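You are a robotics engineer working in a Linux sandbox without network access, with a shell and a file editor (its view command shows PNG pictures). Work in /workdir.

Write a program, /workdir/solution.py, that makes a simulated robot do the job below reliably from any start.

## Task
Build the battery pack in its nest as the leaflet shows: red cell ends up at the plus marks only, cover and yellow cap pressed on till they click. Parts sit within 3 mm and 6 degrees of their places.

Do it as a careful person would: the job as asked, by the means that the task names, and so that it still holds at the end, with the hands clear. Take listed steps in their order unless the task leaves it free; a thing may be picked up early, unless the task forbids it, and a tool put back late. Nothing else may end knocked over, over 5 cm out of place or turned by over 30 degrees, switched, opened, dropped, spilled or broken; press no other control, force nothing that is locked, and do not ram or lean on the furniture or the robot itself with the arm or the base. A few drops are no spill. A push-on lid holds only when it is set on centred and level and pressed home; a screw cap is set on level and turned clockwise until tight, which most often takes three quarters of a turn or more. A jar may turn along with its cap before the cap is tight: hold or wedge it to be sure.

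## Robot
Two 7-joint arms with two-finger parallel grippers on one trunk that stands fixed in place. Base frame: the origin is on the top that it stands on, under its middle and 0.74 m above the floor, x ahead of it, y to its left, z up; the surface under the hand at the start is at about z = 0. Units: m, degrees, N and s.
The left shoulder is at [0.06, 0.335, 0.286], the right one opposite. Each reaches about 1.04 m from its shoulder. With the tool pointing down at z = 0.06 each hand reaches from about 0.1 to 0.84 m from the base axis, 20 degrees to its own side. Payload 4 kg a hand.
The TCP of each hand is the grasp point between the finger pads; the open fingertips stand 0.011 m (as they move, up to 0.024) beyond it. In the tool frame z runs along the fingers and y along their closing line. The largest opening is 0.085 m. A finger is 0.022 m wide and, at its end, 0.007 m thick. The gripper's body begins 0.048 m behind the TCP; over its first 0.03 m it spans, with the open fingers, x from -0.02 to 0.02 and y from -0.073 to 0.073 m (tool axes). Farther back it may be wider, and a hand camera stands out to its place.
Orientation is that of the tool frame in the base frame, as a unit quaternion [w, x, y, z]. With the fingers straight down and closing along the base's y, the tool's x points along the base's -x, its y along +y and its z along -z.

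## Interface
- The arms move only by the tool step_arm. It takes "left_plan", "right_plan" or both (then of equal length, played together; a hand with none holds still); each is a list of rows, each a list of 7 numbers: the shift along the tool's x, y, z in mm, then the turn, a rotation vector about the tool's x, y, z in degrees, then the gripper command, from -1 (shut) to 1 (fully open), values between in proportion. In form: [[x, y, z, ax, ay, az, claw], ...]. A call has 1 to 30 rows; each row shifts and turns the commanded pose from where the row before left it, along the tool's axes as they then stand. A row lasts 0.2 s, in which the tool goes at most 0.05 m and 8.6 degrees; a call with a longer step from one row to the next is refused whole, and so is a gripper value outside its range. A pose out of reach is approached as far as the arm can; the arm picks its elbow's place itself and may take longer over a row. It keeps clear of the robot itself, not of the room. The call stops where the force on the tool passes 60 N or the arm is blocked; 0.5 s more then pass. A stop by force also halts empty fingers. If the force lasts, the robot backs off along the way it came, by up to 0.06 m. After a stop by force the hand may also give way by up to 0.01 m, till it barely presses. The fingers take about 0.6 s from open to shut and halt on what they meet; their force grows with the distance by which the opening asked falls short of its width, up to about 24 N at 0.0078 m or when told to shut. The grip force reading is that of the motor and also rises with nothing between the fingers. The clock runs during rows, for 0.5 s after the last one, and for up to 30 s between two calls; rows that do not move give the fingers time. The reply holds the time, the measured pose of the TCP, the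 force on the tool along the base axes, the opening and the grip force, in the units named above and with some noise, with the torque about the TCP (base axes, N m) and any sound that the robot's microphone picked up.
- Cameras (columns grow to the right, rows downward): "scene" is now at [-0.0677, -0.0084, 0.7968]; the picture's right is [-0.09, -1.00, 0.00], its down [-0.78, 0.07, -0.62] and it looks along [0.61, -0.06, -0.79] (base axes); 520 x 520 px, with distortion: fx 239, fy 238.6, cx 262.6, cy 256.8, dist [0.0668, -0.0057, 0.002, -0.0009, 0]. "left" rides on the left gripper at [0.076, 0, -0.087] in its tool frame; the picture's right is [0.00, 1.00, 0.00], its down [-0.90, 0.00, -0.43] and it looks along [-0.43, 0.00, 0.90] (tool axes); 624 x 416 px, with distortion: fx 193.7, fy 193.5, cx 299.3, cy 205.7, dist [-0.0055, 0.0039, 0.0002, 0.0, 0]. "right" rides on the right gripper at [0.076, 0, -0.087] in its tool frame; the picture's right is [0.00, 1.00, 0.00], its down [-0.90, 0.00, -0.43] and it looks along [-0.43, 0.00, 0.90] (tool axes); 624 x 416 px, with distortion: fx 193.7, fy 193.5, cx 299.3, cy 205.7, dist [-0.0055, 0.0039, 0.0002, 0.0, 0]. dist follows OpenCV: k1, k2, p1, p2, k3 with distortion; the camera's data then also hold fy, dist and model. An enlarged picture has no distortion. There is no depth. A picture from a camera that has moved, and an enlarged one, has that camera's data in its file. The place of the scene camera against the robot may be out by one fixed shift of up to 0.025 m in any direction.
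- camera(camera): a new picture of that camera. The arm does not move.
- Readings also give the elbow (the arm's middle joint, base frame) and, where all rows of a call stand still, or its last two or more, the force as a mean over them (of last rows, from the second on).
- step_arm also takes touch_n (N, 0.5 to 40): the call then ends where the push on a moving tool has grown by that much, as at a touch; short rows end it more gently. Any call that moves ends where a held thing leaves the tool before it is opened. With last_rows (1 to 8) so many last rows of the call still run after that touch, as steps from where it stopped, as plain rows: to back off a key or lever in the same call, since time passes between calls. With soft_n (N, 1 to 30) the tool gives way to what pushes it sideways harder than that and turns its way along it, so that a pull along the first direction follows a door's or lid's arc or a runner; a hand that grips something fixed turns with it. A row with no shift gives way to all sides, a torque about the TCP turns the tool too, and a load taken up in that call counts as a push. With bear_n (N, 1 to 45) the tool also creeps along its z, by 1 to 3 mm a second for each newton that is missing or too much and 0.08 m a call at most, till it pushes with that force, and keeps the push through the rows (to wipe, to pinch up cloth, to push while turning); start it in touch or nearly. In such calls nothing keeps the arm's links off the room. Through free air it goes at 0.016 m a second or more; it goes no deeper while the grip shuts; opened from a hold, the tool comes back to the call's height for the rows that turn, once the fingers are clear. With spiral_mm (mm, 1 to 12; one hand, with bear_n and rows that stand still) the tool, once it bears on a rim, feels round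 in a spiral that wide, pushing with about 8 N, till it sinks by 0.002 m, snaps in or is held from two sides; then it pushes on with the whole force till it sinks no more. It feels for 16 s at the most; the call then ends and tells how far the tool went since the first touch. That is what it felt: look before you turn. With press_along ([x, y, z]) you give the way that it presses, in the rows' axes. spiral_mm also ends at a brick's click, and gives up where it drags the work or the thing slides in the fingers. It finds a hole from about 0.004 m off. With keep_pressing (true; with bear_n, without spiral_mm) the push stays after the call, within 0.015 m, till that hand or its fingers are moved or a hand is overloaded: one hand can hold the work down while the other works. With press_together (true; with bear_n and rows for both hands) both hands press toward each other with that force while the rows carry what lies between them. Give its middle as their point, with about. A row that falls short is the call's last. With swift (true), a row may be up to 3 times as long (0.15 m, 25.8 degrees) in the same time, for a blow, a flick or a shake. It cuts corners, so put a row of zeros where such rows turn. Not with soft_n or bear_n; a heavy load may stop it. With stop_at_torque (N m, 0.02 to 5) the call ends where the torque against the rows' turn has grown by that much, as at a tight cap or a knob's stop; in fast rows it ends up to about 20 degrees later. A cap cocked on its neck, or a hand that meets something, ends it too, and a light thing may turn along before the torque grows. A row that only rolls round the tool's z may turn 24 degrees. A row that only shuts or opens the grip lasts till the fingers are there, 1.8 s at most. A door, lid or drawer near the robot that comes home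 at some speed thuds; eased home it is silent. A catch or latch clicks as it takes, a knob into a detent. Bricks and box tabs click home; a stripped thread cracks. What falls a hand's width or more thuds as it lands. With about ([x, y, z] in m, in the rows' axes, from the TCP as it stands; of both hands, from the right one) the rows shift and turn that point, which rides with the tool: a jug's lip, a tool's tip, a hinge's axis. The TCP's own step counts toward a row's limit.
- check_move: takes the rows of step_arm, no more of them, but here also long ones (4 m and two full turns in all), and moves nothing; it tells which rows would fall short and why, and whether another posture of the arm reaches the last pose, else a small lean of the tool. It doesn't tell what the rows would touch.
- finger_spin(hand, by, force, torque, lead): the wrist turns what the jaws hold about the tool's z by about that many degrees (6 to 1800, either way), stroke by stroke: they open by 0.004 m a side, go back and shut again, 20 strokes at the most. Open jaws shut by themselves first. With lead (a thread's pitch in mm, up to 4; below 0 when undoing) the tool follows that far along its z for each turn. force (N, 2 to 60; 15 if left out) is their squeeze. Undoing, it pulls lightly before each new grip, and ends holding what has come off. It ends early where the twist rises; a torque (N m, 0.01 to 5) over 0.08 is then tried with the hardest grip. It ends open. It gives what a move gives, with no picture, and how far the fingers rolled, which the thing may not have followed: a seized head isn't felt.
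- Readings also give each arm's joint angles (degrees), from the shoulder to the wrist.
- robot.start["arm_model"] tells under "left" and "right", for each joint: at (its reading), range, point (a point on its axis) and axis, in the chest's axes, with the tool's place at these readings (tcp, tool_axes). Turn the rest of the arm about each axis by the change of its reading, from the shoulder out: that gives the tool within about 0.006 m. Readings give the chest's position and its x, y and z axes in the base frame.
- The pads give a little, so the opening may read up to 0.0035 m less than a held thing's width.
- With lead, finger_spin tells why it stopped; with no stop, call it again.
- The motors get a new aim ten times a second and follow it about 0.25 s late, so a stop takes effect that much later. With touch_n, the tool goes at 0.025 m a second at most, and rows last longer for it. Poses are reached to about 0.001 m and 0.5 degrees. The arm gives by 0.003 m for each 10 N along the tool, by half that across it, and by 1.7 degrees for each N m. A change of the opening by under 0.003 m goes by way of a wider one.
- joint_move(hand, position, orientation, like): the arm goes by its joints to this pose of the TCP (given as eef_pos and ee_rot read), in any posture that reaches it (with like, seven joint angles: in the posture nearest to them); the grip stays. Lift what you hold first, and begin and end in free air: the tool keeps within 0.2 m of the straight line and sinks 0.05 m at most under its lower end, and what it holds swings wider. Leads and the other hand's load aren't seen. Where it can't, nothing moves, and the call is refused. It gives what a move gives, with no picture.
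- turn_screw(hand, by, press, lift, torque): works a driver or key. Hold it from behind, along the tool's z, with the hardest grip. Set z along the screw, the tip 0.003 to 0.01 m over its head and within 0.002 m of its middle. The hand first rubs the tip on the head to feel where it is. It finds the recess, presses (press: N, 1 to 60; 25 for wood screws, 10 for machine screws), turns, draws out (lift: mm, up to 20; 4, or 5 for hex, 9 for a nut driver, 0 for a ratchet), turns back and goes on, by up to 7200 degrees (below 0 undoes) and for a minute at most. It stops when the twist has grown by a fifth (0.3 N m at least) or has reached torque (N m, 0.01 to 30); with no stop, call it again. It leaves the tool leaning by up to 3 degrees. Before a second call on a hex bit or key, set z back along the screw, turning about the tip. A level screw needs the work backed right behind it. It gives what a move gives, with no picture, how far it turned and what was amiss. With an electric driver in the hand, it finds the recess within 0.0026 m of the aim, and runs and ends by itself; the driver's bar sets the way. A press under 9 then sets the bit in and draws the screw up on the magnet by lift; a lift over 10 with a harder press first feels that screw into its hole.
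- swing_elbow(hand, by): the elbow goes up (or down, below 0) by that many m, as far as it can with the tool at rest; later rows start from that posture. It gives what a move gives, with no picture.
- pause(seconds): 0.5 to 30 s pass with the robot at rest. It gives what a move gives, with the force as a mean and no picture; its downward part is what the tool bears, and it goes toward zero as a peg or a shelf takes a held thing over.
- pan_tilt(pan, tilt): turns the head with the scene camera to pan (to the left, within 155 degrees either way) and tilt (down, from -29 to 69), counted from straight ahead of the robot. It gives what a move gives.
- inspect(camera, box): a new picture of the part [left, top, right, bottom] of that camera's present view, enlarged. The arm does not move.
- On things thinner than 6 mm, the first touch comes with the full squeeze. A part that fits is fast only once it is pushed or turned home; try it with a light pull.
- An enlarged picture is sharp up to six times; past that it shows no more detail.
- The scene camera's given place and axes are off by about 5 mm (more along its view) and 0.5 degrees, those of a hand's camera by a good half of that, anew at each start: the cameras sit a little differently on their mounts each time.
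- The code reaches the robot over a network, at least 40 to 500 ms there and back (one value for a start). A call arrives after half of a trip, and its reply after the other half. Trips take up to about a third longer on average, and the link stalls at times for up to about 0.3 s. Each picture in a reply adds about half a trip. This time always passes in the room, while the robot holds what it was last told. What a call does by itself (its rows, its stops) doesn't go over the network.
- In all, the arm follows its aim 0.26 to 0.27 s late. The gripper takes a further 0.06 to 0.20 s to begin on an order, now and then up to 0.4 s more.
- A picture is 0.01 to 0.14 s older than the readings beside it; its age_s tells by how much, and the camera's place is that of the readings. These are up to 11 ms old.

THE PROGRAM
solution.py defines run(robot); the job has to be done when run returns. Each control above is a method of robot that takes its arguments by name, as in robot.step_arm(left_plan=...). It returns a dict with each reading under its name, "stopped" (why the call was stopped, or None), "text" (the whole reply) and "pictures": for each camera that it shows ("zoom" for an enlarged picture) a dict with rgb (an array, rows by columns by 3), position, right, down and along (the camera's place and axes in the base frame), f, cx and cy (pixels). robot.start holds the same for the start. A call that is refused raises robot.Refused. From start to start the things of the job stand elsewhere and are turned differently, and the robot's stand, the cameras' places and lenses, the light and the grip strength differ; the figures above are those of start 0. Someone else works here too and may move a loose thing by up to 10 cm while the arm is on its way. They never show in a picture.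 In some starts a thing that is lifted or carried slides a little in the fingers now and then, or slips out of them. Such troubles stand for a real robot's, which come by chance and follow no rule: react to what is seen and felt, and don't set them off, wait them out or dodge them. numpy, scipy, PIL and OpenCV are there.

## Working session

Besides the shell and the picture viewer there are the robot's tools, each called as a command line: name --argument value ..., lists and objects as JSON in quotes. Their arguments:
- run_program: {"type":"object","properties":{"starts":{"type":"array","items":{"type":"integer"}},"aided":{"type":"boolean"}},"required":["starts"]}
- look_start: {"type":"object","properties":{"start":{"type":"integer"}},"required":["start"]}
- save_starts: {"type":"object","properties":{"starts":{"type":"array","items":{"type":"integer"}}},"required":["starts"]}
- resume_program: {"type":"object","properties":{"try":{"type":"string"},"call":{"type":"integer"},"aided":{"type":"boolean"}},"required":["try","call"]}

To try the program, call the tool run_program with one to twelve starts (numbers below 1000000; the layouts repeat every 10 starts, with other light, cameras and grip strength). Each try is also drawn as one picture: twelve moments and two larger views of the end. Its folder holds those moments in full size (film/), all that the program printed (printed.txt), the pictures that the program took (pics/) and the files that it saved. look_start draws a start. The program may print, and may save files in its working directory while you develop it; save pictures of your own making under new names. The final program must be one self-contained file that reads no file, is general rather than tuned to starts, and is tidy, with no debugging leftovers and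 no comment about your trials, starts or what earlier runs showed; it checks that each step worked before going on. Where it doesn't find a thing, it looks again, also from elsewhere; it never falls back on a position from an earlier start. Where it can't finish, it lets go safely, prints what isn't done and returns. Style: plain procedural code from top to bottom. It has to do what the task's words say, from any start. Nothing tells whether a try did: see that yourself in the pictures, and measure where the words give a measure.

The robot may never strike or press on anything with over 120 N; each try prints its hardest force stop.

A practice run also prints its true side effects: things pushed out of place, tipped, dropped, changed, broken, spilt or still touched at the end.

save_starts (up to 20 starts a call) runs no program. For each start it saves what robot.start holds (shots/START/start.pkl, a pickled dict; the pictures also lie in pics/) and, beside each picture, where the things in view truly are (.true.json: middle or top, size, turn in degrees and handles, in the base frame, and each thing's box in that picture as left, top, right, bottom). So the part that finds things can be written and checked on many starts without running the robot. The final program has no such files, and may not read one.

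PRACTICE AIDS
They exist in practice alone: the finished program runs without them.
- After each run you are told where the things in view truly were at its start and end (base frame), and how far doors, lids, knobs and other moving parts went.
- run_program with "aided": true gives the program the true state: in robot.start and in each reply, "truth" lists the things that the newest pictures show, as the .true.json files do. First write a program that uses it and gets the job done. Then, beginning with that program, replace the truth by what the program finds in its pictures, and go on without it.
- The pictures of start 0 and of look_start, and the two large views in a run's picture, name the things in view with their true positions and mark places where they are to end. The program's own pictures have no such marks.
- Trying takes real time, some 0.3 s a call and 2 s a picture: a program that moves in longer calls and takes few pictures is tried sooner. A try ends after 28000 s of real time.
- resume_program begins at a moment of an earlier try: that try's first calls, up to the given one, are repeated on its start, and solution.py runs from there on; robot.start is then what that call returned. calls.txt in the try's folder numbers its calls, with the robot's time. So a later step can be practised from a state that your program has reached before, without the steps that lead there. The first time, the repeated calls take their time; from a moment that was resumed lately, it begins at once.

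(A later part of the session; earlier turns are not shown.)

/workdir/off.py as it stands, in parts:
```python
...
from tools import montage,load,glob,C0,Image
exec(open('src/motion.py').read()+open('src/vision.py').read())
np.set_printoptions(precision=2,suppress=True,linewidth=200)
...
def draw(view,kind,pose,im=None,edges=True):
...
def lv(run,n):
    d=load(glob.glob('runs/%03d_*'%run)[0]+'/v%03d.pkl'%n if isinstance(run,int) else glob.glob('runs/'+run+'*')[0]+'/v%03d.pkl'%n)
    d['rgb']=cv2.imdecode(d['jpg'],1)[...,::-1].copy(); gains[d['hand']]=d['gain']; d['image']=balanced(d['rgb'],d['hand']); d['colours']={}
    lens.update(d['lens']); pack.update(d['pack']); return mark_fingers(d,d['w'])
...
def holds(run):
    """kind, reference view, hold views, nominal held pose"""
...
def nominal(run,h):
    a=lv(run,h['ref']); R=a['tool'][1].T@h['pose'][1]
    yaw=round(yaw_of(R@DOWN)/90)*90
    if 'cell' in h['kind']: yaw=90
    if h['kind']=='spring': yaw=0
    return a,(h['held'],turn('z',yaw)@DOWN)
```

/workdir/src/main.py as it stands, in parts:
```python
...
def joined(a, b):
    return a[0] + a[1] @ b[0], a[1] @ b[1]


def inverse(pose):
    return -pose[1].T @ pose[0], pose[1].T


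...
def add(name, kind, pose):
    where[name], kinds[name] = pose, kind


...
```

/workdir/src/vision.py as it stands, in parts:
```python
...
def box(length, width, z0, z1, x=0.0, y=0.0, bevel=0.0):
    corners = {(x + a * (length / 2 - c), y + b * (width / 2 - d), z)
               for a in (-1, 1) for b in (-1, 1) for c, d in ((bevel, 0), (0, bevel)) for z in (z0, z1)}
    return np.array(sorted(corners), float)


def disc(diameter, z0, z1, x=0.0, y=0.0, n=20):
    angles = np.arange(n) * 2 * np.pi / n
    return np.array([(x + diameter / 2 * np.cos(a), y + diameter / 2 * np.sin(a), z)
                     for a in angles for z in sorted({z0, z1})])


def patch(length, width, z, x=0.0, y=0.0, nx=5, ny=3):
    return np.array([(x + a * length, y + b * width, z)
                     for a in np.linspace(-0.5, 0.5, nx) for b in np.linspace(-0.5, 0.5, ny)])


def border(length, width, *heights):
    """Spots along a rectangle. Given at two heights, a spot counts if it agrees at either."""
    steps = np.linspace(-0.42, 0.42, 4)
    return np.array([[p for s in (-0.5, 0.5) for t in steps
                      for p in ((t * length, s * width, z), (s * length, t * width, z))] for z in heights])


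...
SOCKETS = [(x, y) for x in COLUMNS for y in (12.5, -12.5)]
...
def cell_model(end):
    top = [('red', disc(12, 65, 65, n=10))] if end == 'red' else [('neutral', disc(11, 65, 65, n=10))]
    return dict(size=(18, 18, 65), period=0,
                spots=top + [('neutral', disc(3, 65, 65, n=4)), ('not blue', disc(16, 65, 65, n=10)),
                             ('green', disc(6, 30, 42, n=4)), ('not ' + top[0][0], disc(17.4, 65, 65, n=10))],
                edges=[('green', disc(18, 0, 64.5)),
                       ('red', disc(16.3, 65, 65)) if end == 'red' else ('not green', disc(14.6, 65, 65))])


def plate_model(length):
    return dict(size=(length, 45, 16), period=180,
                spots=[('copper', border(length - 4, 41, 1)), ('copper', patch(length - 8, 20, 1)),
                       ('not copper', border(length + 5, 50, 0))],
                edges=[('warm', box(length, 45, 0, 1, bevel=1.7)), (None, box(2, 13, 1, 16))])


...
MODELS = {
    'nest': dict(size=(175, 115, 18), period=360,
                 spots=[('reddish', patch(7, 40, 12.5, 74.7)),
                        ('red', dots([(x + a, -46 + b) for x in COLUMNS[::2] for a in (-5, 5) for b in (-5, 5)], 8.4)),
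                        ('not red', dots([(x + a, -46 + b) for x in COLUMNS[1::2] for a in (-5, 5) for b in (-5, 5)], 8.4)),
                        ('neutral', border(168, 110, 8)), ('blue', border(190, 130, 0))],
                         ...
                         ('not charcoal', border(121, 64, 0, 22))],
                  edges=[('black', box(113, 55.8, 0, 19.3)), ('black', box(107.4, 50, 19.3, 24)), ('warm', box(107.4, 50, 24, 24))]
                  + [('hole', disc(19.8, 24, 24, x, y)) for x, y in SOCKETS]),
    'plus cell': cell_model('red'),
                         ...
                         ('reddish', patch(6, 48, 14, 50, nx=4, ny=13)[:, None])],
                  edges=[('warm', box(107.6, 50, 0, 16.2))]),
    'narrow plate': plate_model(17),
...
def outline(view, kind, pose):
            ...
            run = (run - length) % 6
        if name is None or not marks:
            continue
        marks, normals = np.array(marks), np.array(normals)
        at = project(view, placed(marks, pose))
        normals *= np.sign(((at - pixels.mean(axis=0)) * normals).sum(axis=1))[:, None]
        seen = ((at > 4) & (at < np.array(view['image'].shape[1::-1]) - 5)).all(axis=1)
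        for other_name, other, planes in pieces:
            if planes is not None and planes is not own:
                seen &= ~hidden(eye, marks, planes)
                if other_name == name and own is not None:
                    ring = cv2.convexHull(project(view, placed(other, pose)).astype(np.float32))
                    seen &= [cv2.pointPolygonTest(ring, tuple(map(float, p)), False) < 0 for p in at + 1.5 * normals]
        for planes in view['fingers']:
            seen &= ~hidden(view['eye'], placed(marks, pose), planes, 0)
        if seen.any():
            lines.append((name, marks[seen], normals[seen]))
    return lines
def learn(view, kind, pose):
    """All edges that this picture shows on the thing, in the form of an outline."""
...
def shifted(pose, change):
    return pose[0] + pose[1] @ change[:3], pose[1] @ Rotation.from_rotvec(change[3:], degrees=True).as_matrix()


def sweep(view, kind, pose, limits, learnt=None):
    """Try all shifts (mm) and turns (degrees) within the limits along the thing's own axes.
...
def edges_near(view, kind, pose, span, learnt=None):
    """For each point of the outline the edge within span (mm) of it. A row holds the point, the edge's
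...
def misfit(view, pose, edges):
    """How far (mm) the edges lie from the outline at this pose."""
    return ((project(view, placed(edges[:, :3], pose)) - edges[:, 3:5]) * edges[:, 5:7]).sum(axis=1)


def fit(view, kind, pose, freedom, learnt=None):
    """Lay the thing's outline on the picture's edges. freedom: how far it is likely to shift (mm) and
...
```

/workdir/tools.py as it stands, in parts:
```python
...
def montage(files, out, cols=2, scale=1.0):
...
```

View /workdir/tmp/m.png

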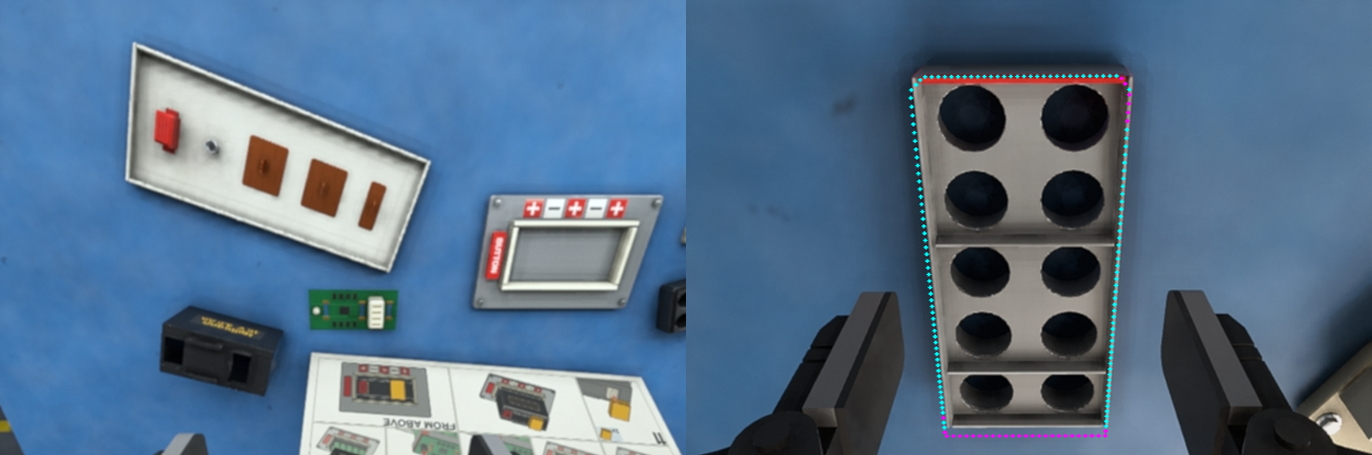

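```bash
cd /workdir && cat > fd3.py <<'E'
exec(open('off.py').read())
import os
RUNS=[r for r in sorted(os.listdir('runs')) if r[:3]>='018']
def data(kind,which=('hover','ref','hold'),limit=8):
    out=[]
    for run in RUNS:
        hs=[h for h in holds(run) if h['kind']==kind][:1]
        for h in hs:
            a,held=nominal(run,h)
            if 'hover' in which: out.append((lv(run,h['ref']-1),h['pose']))
            if 'ref' in which: out.append((a,joined(a['tool'],held)))
            if 'hold' in which and h['views']:
                b=lv(run,h['views'][0]); out.append((b,joined(b['tool'],held)))
    return out
def dims(kind,f,par,D,spans=(1.5,1,.7),lim=(4,4,0,0,0,3)):
    keys=list(par); x=np.array([par[k] for k in keys],float); D=list(D)
    def setm(x): MODELS[kind]['edges']=f(**dict(zip(keys,x)))
    for span in spans:
        setm(x); base=MODELS[kind]['edges']
        D=[(v,fit(v,kind,sweep(v,kind,p,lim) if span==spans[0] else p,lim)[0]) for v,p in D]
        # per piece edges, with marks as barycentric combos
        E=[]
        for v,p in D:
            e=edges_near(v,kind,p,span); n=len(e); 
            idx=[];W=[]
            for m in e[:,:3]:
                best=None
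                for i,(nm,P) in enumerate(base):
                    if nm is None: continue
                    A=P[:,None];B=P[None]; d=B-A; L=(d*d).sum(-1)+1e-9; t=(((m-A)*d).sum(-1)/L).clip(0,1); r=np.linalg.norm(A+t[...,None]*d-m,axis=-1)
                    a,b=np.unravel_index(r.argmin(),r.shape)
                    if best is None or r[a,b]<best[0]-1e-6: best=(r[a,b],i,a,b,t[a,b])
                idx.append(best[1:])
            E.append((e,np.array(idx)))
        off=np.cumsum([0]+[len(P) for _,P in base])
        def res(z,split=False):
            P=np.vstack([P for _,P in f(**dict(zip(keys,z[:len(keys)])))]); out=[]
            for k,((v,p),(e,ix)) in enumerate(zip(D,E)):
                i=off[ix[:,0].astype(int)]; m=P[i+ix[:,1].astype(int)]*(1-ix[:,3:])+P[i+ix[:,2].astype(int)]*ix[:,3:]
                c=z[len(keys)+3*k:][:3]
                out.append(misfit(v,shifted(p,[c[0],c[1],0,0,0,c[2]]),np.c_[m,e[:,3:]])*(1 if split else e[:,7]>0))
            return out if split else np.concatenate(out+[0.1*(z[:len(keys)]-x),0.05*z[len(keys):]])
        z=least_squares(res,np.r_[x,np.zeros(3*len(D))],loss='cauchy',f_scale=0.2,max_nfev=12).x; x=z[:len(keys)]
    print(kind,dict(zip(keys,x.round(2).tolist())))
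    r=np.concatenate(res(z,True)); ix=np.concatenate([i[:,0] for e,i in E]); ok=np.concatenate([e[:,7]>0 for e,i in E])
    print('  ',[(base[int(i)][0],int((ix==i).sum()/len(D)),round(float((ok&(abs(r)<.4))[ix==i].mean()),2)) for i in np.unique(ix)])
    setm(x); return D
E
cat > tmp/a.py <<'E'
exec(open('fd3.py').read())
def frame(u,v,h,d,z,rx,rw,rv,rz):
    return [('warm',box(u,v,0,h)),('red',box(rw,rv,rz,rz,rx))]+[('hole',disc(d,z,z,x,y)) for x,y in SOCKETS]
D=dims('frame',frame,dict(u=107.6,v=50,h=16.2,d=16,z=11.2,rx=53,rw=2,rv=48,rz=16.3),data('frame',('hover','ref')))
ims=[draw(v,'frame',p) for v,p in D[:2]]
def shell(u,v,h,u2,v2,d,z):
    return [('black',box(u,v,0,h)),('black',box(u2,v2,h,24))]+[('hole',disc(d,z,z,x,y)) for x,y in SOCKETS]
D=dims('shell',shell,dict(u=113,v=55.8,h=19.3,u2=107.4,v2=50,d=19.8,z=24),data('shell',('hover','ref'))[:10])
ims+=[draw(v,'shell',p) for v,p in D[:2]]
montage(ims,'tmp/m.png',2,1.1)
E
time python tmp/a.py
```

```text
frame {'u': 108.48, 'v': 50.62, 'h': 14.59, 'd': 16.0, 'z': 11.2, 'rx': 52.91, 'rw': 1.72, 'rv': 52.24, 'rz': 9.91}
   [('warm', 156, 0.94), ('red', 1, 0.44)]
shell {'u': 112.89, 'v': 55.98, 'h': 17.53, 'u2': 106.69, 'v2': 49.6, 'd': 19.26, 'z': 22.93}
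   [('black', 135, 0.86), ('black', 28, 0.74)]
real	0m16.344s
user	0m18.774s
sys	0m0.220s
```

View /workdir/tmp/m.png

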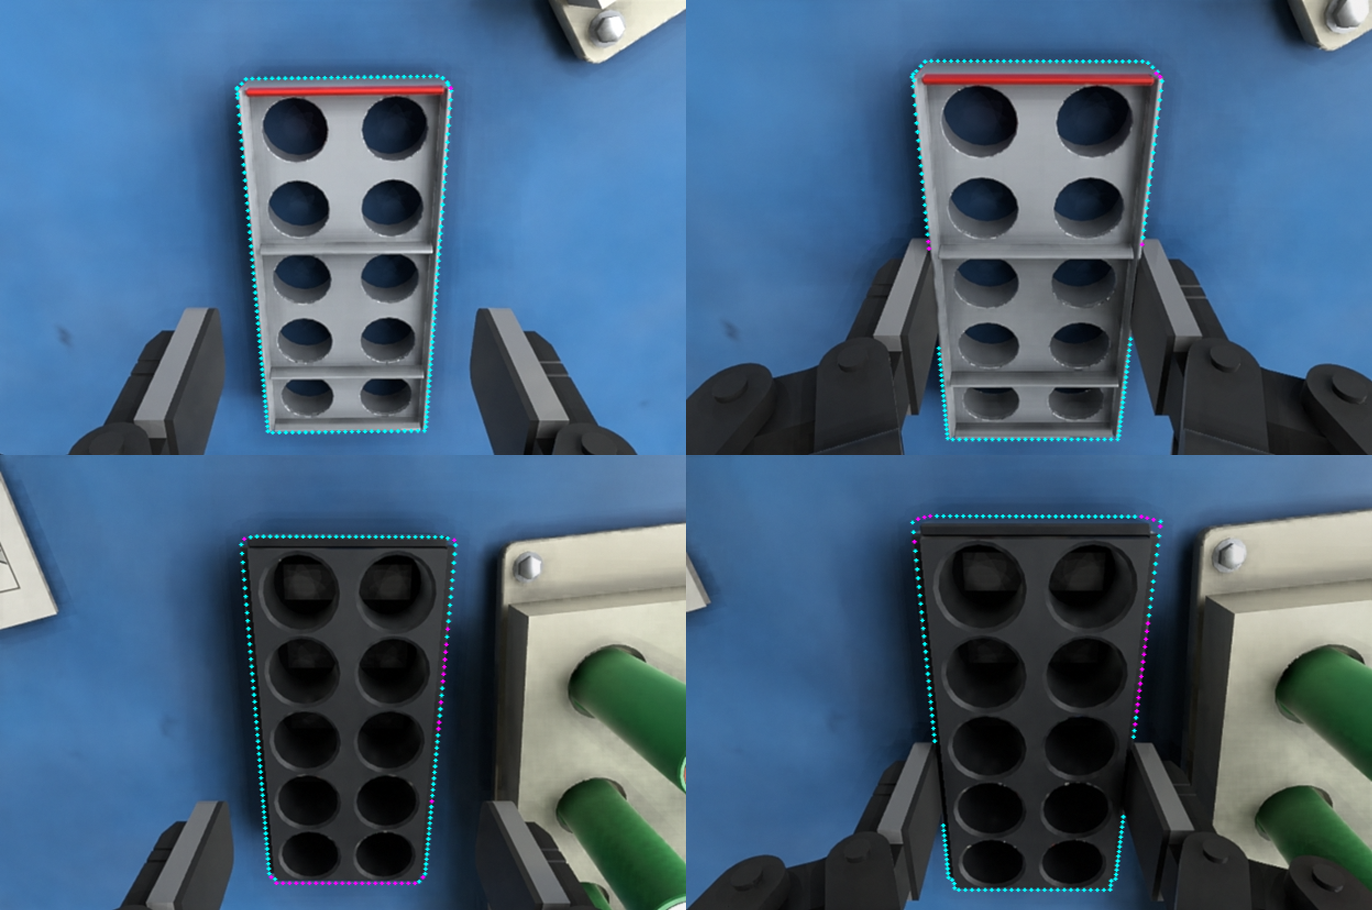

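```bash
cd /workdir && python - <<'E'
s=open('src/vision.py').read()
s=s.replace("            if planes is not None and planes is not own:\n","            if planes is not None and (planes @ np.r_[points.mean(axis=0), 1]).max() > -0.5 and planes is not own:\n")
open('src/vision.py','w').write(s)
E
cat > tmp/a.py <<'E'
exec(open('fd3.py').read())
def frame(u,v,h,d,z,rx,rw,rv,rz):
    return [('warm',box(u,v,0,h)),('red',box(rw,rv,rz,rz,rx))]+[('hole',disc(d,z,z,x,y)) for x,y in SOCKETS]
D=dims('frame',frame,dict(u=108,v=50.3,h=15.5,d=16,z=11.2,rx=53,rw=2,rv=48,rz=16.3),data('frame',('hover','ref')))
ims=[draw(v,'frame',p) for v,p in D[:2]]
def shell(u,v,h,u2,v2,d):
    return [('black',box(u,v,0,h)),('black',box(u2,v2,h,24))]+[('hole',disc(d,23,23,x,y)) for x,y in SOCKETS]
D=dims('shell',shell,dict(u=113,v=55.8,h=18,u2=107.4,v2=50,d=19),data('shell',('hover','ref'))[:10])
ims+=[draw(v,'shell',p) for v,p in D[:2]]
montage(ims,'tmp/m.png',2,1.1)
def cell(d,z0,z1,r,zr): return [('green',disc(d,z0,z1,n=28)),('red',disc(r,zr,zr))]
dims('plus cell',cell,dict(d=18,z0=0,z1=64.5,r=16.3,zr=65),data('plus cell',('hold',)),lim=(1,1,0,0,0,0))
def cell(d,z0,z1,r,zr): return [('green',disc(d,z0,z1,n=28)),('not green',disc(r,zr,zr))]
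dims('minus cell',cell,dict(d=18,z0=0,z1=64.5,r=14.6,zr=65),data('minus cell',('hold',)),lim=(1,1,0,0,0,0))
E
time python tmp/a.py
```

```text
frame {'u': 107.97, 'v': 50.39, 'h': 15.07, 'd': 16.47, 'z': 11.12, 'rx': 52.85, 'rw': 1.78, 'rv': 47.54, 'rz': 12.89}
   [('warm', 156, 0.64), ('red', 68, 0.92), ('hole', 22, 0.7), ('hole', 22, 0.7), ('hole', 24, 0.93), ('hole', 24, 0.94), ('hole', 27, 0.93), ('hole', 27, 0.89), ('hole', 29, 0.96), ('hole', 29, 0.99), ('hole', 33, 0.97), ('hole', 33, 0.99)]
shell {'u': 112.67, 'v': 56.03, 'h': 17.42, 'u2': 107.06, 'v2': 49.75, 'd': 19.11}
   [('black', 134, 0.83), ('black', 28, 0.84), ('hole', 25, 0.91), ('hole', 26, 0.89), ('hole', 28, 0.91), ('hole', 28, 0.9), ('hole', 31, 0.88), ('hole', 31, 0.88), ('hole', 34, 0.8), ('hole', 34, 0.83), ('hole', 39, 0.68), ('hole', 39, 0.74)]
plus cell {'d': 18.24, 'z0': 1.04, 'z1': 64.58, 'r': 16.43, 'zr': 64.99}
   [('green', 93, 0.92), ('red', 59, 1.0)]
minus cell {'d': 18.29, 'z0': 1.19, 'z1': 64.72, 'r': 14.8, 'zr': 65.18}
   [('green', 97, 0.95), ('not green', 54, 0.99)]
real	0m31.340s
user	0m36.093s
sys	0m0.167s
```

View /workdir/tmp/m.png

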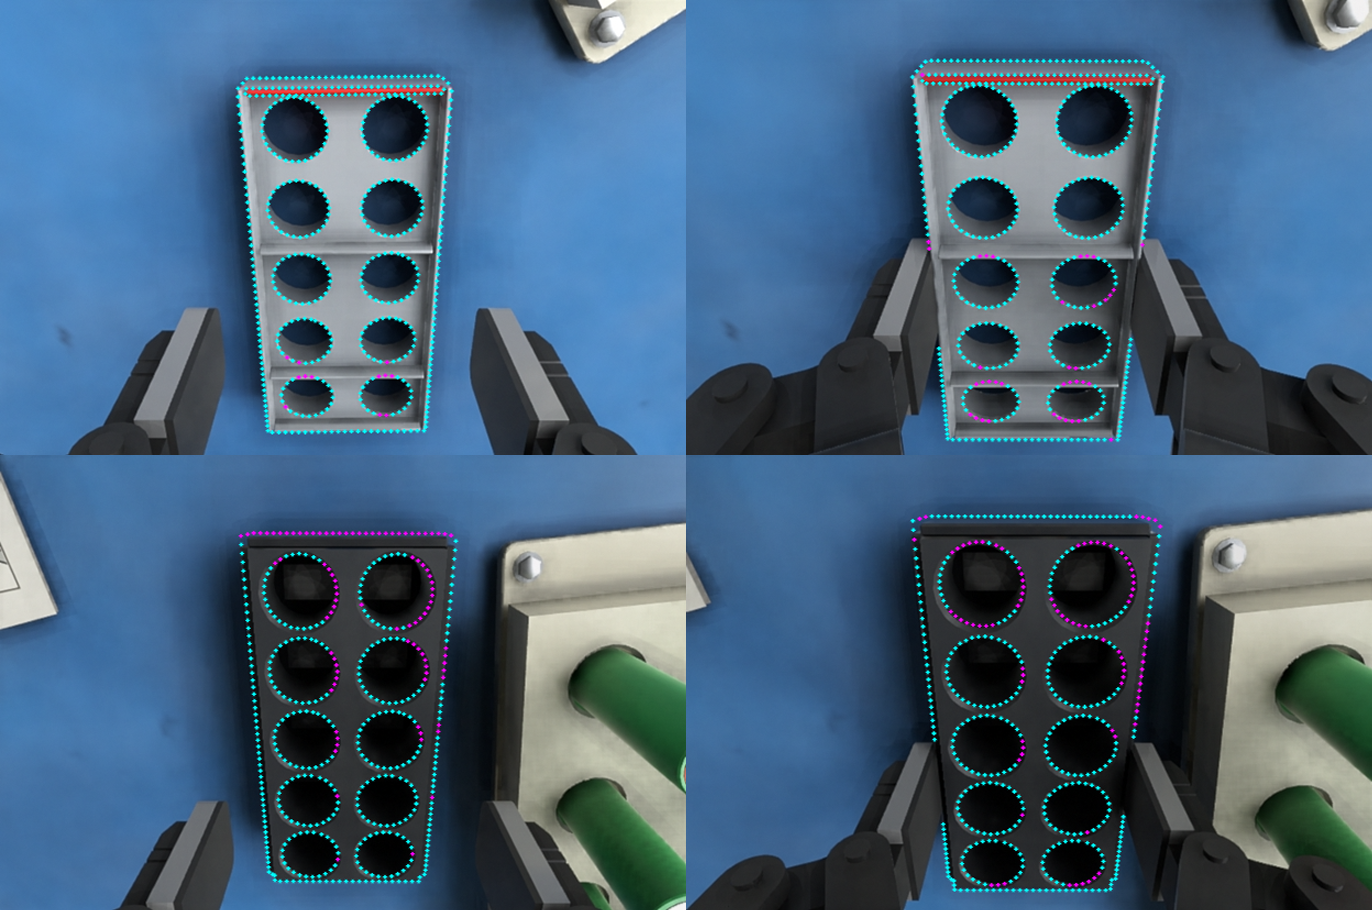

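```bash
cd /workdir && python - <<'E'
s=open('src/vision.py').read()
s=s.replace("""edges=[('green', disc(18, 0, 64.5)),
                       ('red', disc(16.3, 65, 65)) if end == 'red' else ('not green', disc(14.6, 65, 65))])""","""edges=[('green', disc(18.3, 1.0, 64.6, n=28)),
                       ('red', disc(16.4, 65, 65)) if end == 'red' else ('not green', disc(14.8, 65.1, 65.1))])""")
s=s.replace("""edges=[('black', box(113, 55.8, 0, 19.3)), ('black', box(107.4, 50, 19.3, 24)), ('warm', box(107.4, 50, 24, 24))]
                  + [('hole', disc(19.8, 24, 24, x, y)) for x, y in SOCKETS]),""","""edges=[('black', box(112.8, 56, 0, 17.5)), ('black', box(107, 49.8, 17.5, 24))]
                  + [('hole', disc(19.1, 23, 23, x, y)) for x, y in SOCKETS]),""")
s=s.replace("""edges=[('warm', box(107.6, 50, 0, 16.2))]),""","""edges=[('warm', box(108, 50.4, 0, 15.1)), ('red', box(1.8, 47.5, 12.9, 12.9, 52.85))]
                  + [('hole', disc(16.5, 11.1, 11.1, x, y)) for x, y in SOCKETS]),""")
s=s.replace("""('not copper', border(length + 5, 50, 0))],""","""('not copper', border(length + 5, 50, 0))]
                + [('not copper', patch(0, 36, 0, side * (length / 2 + 3), nx=1)) for side in (-1, 1)],""")
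open('src/vision.py','w').write(s)
E
cat > tmp/a.py <<'E'
exec(open('fd3.py').read())
rng=np.random.default_rng(0)
R={}
for run in RUNS:
  seen=set()
  for h in holds(run):
    kind=h['kind']
    if kind in seen or not h['views']: continue
    seen.add(kind)
    a,held=nominal(run,h); b=lv(run,h['views'][0])
    L=learn(a,kind,joined(a['tool'],held)); P=joined(b['tool'],held)
    ax=abs(held[1][1]); lim=np.r_[10*(1-ax),14*ax]; fr=np.r_[3-2.8*ax,.2+4*ax]
    for meth in ('model','learnt'):
        l=L if meth=='learnt' else None
        for k in range(2):
            S=shifted(P,rng.uniform(-.6,.6,6)*lim*k)
            f,sh=fit(b,kind,sweep(b,kind,S,lim,l) if k else S,fr,l); e=joined(inverse(b['tool']),f)
            d=e[0]-held[0]; R.setdefault((kind,meth,k),[]).append([d[0],d[2],Rotation.from_matrix(e[1]@held[1].T).as_rotvec(degrees=True)[1],sh])
for k,v in R.items():
    v=np.array(v); print(k,len(v),'mean',v.mean(0),'sd',v.std(0)[:3],'max',abs(v).max(0)[:3])
E
time python tmp/a.py
```

```text
('shell', 'model', 0) 8 mean [ 0.14 -0.17  0.17  0.73] sd [0.31 0.44 0.21] max [0.74 1.06 0.58]
('shell', 'model', 1) 8 mean [ 0.16 -0.18  0.18  0.73] sd [0.33 0.43 0.21] max [0.73 1.07 0.59]
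('shell', 'learnt', 0) 8 mean [ 0.   -0.02  0.    0.81] sd [0.05 0.02 0.07] max [0.08 0.05 0.12]
('shell', 'learnt', 1) 8 mean [ 0.   -0.02  0.    0.81] sd [0.05 0.02 0.07] max [0.08 0.05 0.12]
('plus cell', 'model', 0) 8 mean [ 0.18  0.1  -0.01  0.99] sd [0.15 0.26 0.14] max [0.52 0.59 0.26]
('plus cell', 'model', 1) 8 mean [ 0.18  0.11 -0.    0.99] sd [0.15 0.27 0.14] max [0.52 0.59 0.27]
('plus cell', 'learnt', 0) 8 mean [ 0.46 -0.17  0.28  0.77] sd [0.2  0.07 0.13] max [0.8  0.3  0.53]
('plus cell', 'learnt', 1) 8 mean [ 2.34 -1.2   1.25  0.76] sd [3.36 1.88 1.69] max [10.69  5.94  5.39]
('minus cell', 'model', 0) 6 mean [ 0.18 -0.01  0.    0.97] sd [0.21 0.26 0.15] max [0.46 0.37 0.24]
('minus cell', 'model', 1) 6 mean [0.18 0.   0.01 0.97] sd [0.21 0.26 0.15] max [0.45 0.4  0.25]
('minus cell', 'learnt', 0) 6 mean [ 0.29 -0.13  0.17  0.79] sd [0.25 0.11 0.15] max [0.62 0.26 0.39]
('minus cell', 'learnt', 1) 6 mean [ 0.11 -0.06  0.07  0.78] sd [0.39 0.18 0.22] max [0.67 0.32 0.38]
('frame', 'model', 0) 5 mean [-0.59  1.31 -0.53  0.62] sd [0.34 1.09 0.58] max [0.91 3.26 1.05]
('frame', 'model', 1) 5 mean [-0.91  1.86 -2.51  0.55] sd [1.23 1.86 2.9 ] max [3.16 5.22 7.28]
('frame', 'learnt', 0) 5 mean [-0.03  0.04 -0.03  0.69] sd [0.03 0.04 0.06] max [0.06 0.08 0.11]
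('frame', 'learnt', 1) 5 mean [-0.03  0.04 -0.03  0.69] sd [0.03 0.04 0.06] max [0.06 0.08 0.11]
('narrow plate', 'model', 0) 4 mean [-0.59 -0.56 -0.09  0.99] sd [0.3  0.09 0.19] max [0.87 0.66 0.28]
('narrow plate', 'model', 1) 4 mean [-0.3   0.3   2.92  0.99] sd [0.74 1.63 6.09] max [ 1.03  2.04 10.32]
('narrow plate', 'learnt', 0) 4 mean [ 0.03 -0.39 -0.67  0.86] sd [0.08 0.59 1.18] max [0.1  1.1  2.01]
('narrow plate', 'learnt', 1) 4 mean [ 0.13 -0.41 -0.67  0.84] sd [0.24 1.76 5.38] max [0.48 3.31 9.74]
('wide plate', 'model', 0) 4 mean [-0.51  0.22 -0.47  1.  ] sd [0.11 0.19 0.45] max [0.65 0.41 0.96]
('wide plate', 'model', 1) 4 mean [-0.51  0.23 -0.4   1.  ] sd [0.12 0.25 0.63] max [0.67 0.64 1.24]
('wide plate', 'learnt', 0) 4 mean [-0.   -0.15 -0.34  0.86] sd [0.1  0.15 0.71] max [0.17 0.29 1.51]
('wide plate', 'learnt', 1) 4 mean [-0.03 -0.23 -0.71  0.86] sd [0.19 0.42 1.9 ] max [0.35 0.75 3.56]
('board', 'model', 0) 4 mean [-0.47  0.82 -0.1   0.97] sd [0.05 0.12 0.19] max [0.52 0.99 0.4 ]
('board', 'model', 1) 4 mean [-0.47  0.83 -0.1   0.97] sd [0.05 0.13 0.19] max [0.52 1.   0.4 ]
('board', 'learnt', 0) 4 mean [-0.01 -0.05 -0.1   0.86] sd [0.05 0.08 0.02] max [0.09 0.12 0.14]
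('board', 'learnt', 1) 4 mean [-0.01 -0.05 -0.1   0.86] sd [0.05 0.08 0.02] max [0.09 0.12 0.14]
('spring', 'model', 0) 4 mean [-1.82  1.29 -3.45  0.59] sd [0.63 0.84 1.75] max [2.54 2.19 5.19]
('spring', 'model', 1) 4 mean [-2.46 -3.39 -1.87  0.44] sd [ 5.65  6.81 12.54] max [ 9.81 10.67 18.69]
('spring', 'learnt', 0) 4 mean [-0.02  0.06  0.18  0.83] sd [0.04 0.02 0.18] max [0.07 0.09 0.4 ]
('spring', 'learnt', 1) 4 mean [ 1.23  1.15 -1.56  0.72] sd [3.86 2.94 2.13] max [7.63 6.1  4.9 ]
('button', 'model', 0) 4 mean [ 1.83 -3.17 -3.6   0.71] sd [1.17 2.44 5.29] max [ 3.85  7.36 12.71]
('button', 'model', 1) 4 mean [ 2.19 -0.83 12.97  0.67] sd [ 0.93  1.09 13.87] max [ 3.13  2.28 26.98]
('button', 'learnt', 0) 4 mean [ 0.12 -0.1   0.14  0.91] sd [0.04 0.03 0.05] max [0.17 0.15 0.21]
('button', 'learnt', 1) 4 mean [ 0.12 -0.1   0.14  0.91] sd [0.04 0.03 0.06] max [0.16 0.15 0.22]
('cover', 'model', 0) 4 mean [-0.61  0.74 -0.5   0.73] sd [0.64 0.12 0.15] max [1.18 0.92 0.72]
('cover', 'model', 1) 4 mean [-0.62  0.74 -0.5   0.73] sd [0.64 0.12 0.15] max [1.18 0.93 0.73]
('cover', 'learnt', 0) 4 mean [-0.   -0.    0.    0.79] sd [0.1  0.01 0.09] max [0.14 0.02 0.13]
('cover', 'learnt', 1) 4 mean [-0.   -0.    0.    0.79] sd [0.1  0.01 0.09] max [0.14 0.02 0.13]
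('cap', 'model', 0) 4 mean [ 0.17 -0.68  1.29  0.99] sd [0.28 0.28 0.36] max [0.59 0.97 1.6 ]
('cap', 'model', 1) 4 mean [ 0.17 -0.68  1.3   0.99] sd [0.28 0.28 0.39] max [0.61 0.99 1.64]
('cap', 'learnt', 0) 4 mean [ 0.04 -0.08 -0.08  0.84] sd [0.15 0.09 0.24] max [0.23 0.18 0.41]
('cap', 'learnt', 1) 4 mean [ 0.05 -0.09 -0.07  0.84] sd [0.15 0.09 0.24] max [0.23 0.18 0.4 ]
real	0m27.266s
user	0m22.757s
sys	0m3.768s
```

```bash
cd /workdir && cat > tmp/a.py <<'E'
exec(open('fd3.py').read())
def plate(u,v,z,b): return [('warm',box(u,v,0,z,bevel=b)),(None,box(2,13,1,16))]
dims('wide plate',plate,dict(u=38.8,v=45,z=1,b=1.7),data('wide plate',('hover','hold')),lim=(2,2,0,0,0,2))
dims('narrow plate',plate,dict(u=17,v=45,z=1,b=1.7),data('narrow plate',('hover','hold')),lim=(2,2,0,0,0,2))
def button(u,v,h,h2,c,eu,ev,ez): return [('red', np.vstack([box(u, v, 0, h), box(u-c, v-c, h2, h2)])), ('red', box(eu, ev, 0, ez))]
D=dims('button',button,dict(u=16,v=26,h=15,h2=17.5,c=4,eu=11.7,ev=36,ez=2),data('button',('hover','ref')),lim=(2,2,0,0,0,2))
ims=[draw(v,'button',p) for v,p in D[:2]]
D=data('spring',('hover',)); ims+=[draw(v,'spring',p) for v,p in D]
montage(ims,'tmp/m.png',3,0.8)
E
time python tmp/a.py; awk '/ call [0-9]+ t /{p=$1} /after v/{gsub(/[\[\]]/," "); s=$(NF-1); d=sqrt($3*$3+$4*$4); if(!(p in m)||s<m[p])m[p]=s; if(d>D[p])D[p]=d; n[p]++} END{for(p in m)print p,n[p],m[p],D[p]}' runs/018*/log.txt
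```

```text
wide plate {'u': 38.09, 'v': 43.54, 'z': 2.76, 'b': 1.48}
   [('warm', 90, 1.0)]
narrow plate {'u': 16.84, 'v': 43.4, 'z': 2.87, 'b': 1.72}
   [('warm', 58, 1.0)]
button {'u': 13.21, 'v': 25.44, 'h': 18.03, 'h2': 22.36, 'c': 3.07, 'eu': 10.02, 'ev': 35.1, 'ez': 4.98}
   [('red', 88, 0.76), ('red', 90, 0.45)]
other 4 0.99 1.2083
cap 4 0.89 0.761577
narrow 4 1.00 1.06301
board 4 0.97 1.253
cell 67 0.79 1.40357
frame 5 0.42 1.64012
wide 4 0.99 0.943398
shell 8 0.53 1.07703
spring 4 0.42 1.52643
cover 4 0.64 0.806226
button 4 0.85 1.74642
real	0m4.399s
user	0m5.979s
sys	0m0.168s
```

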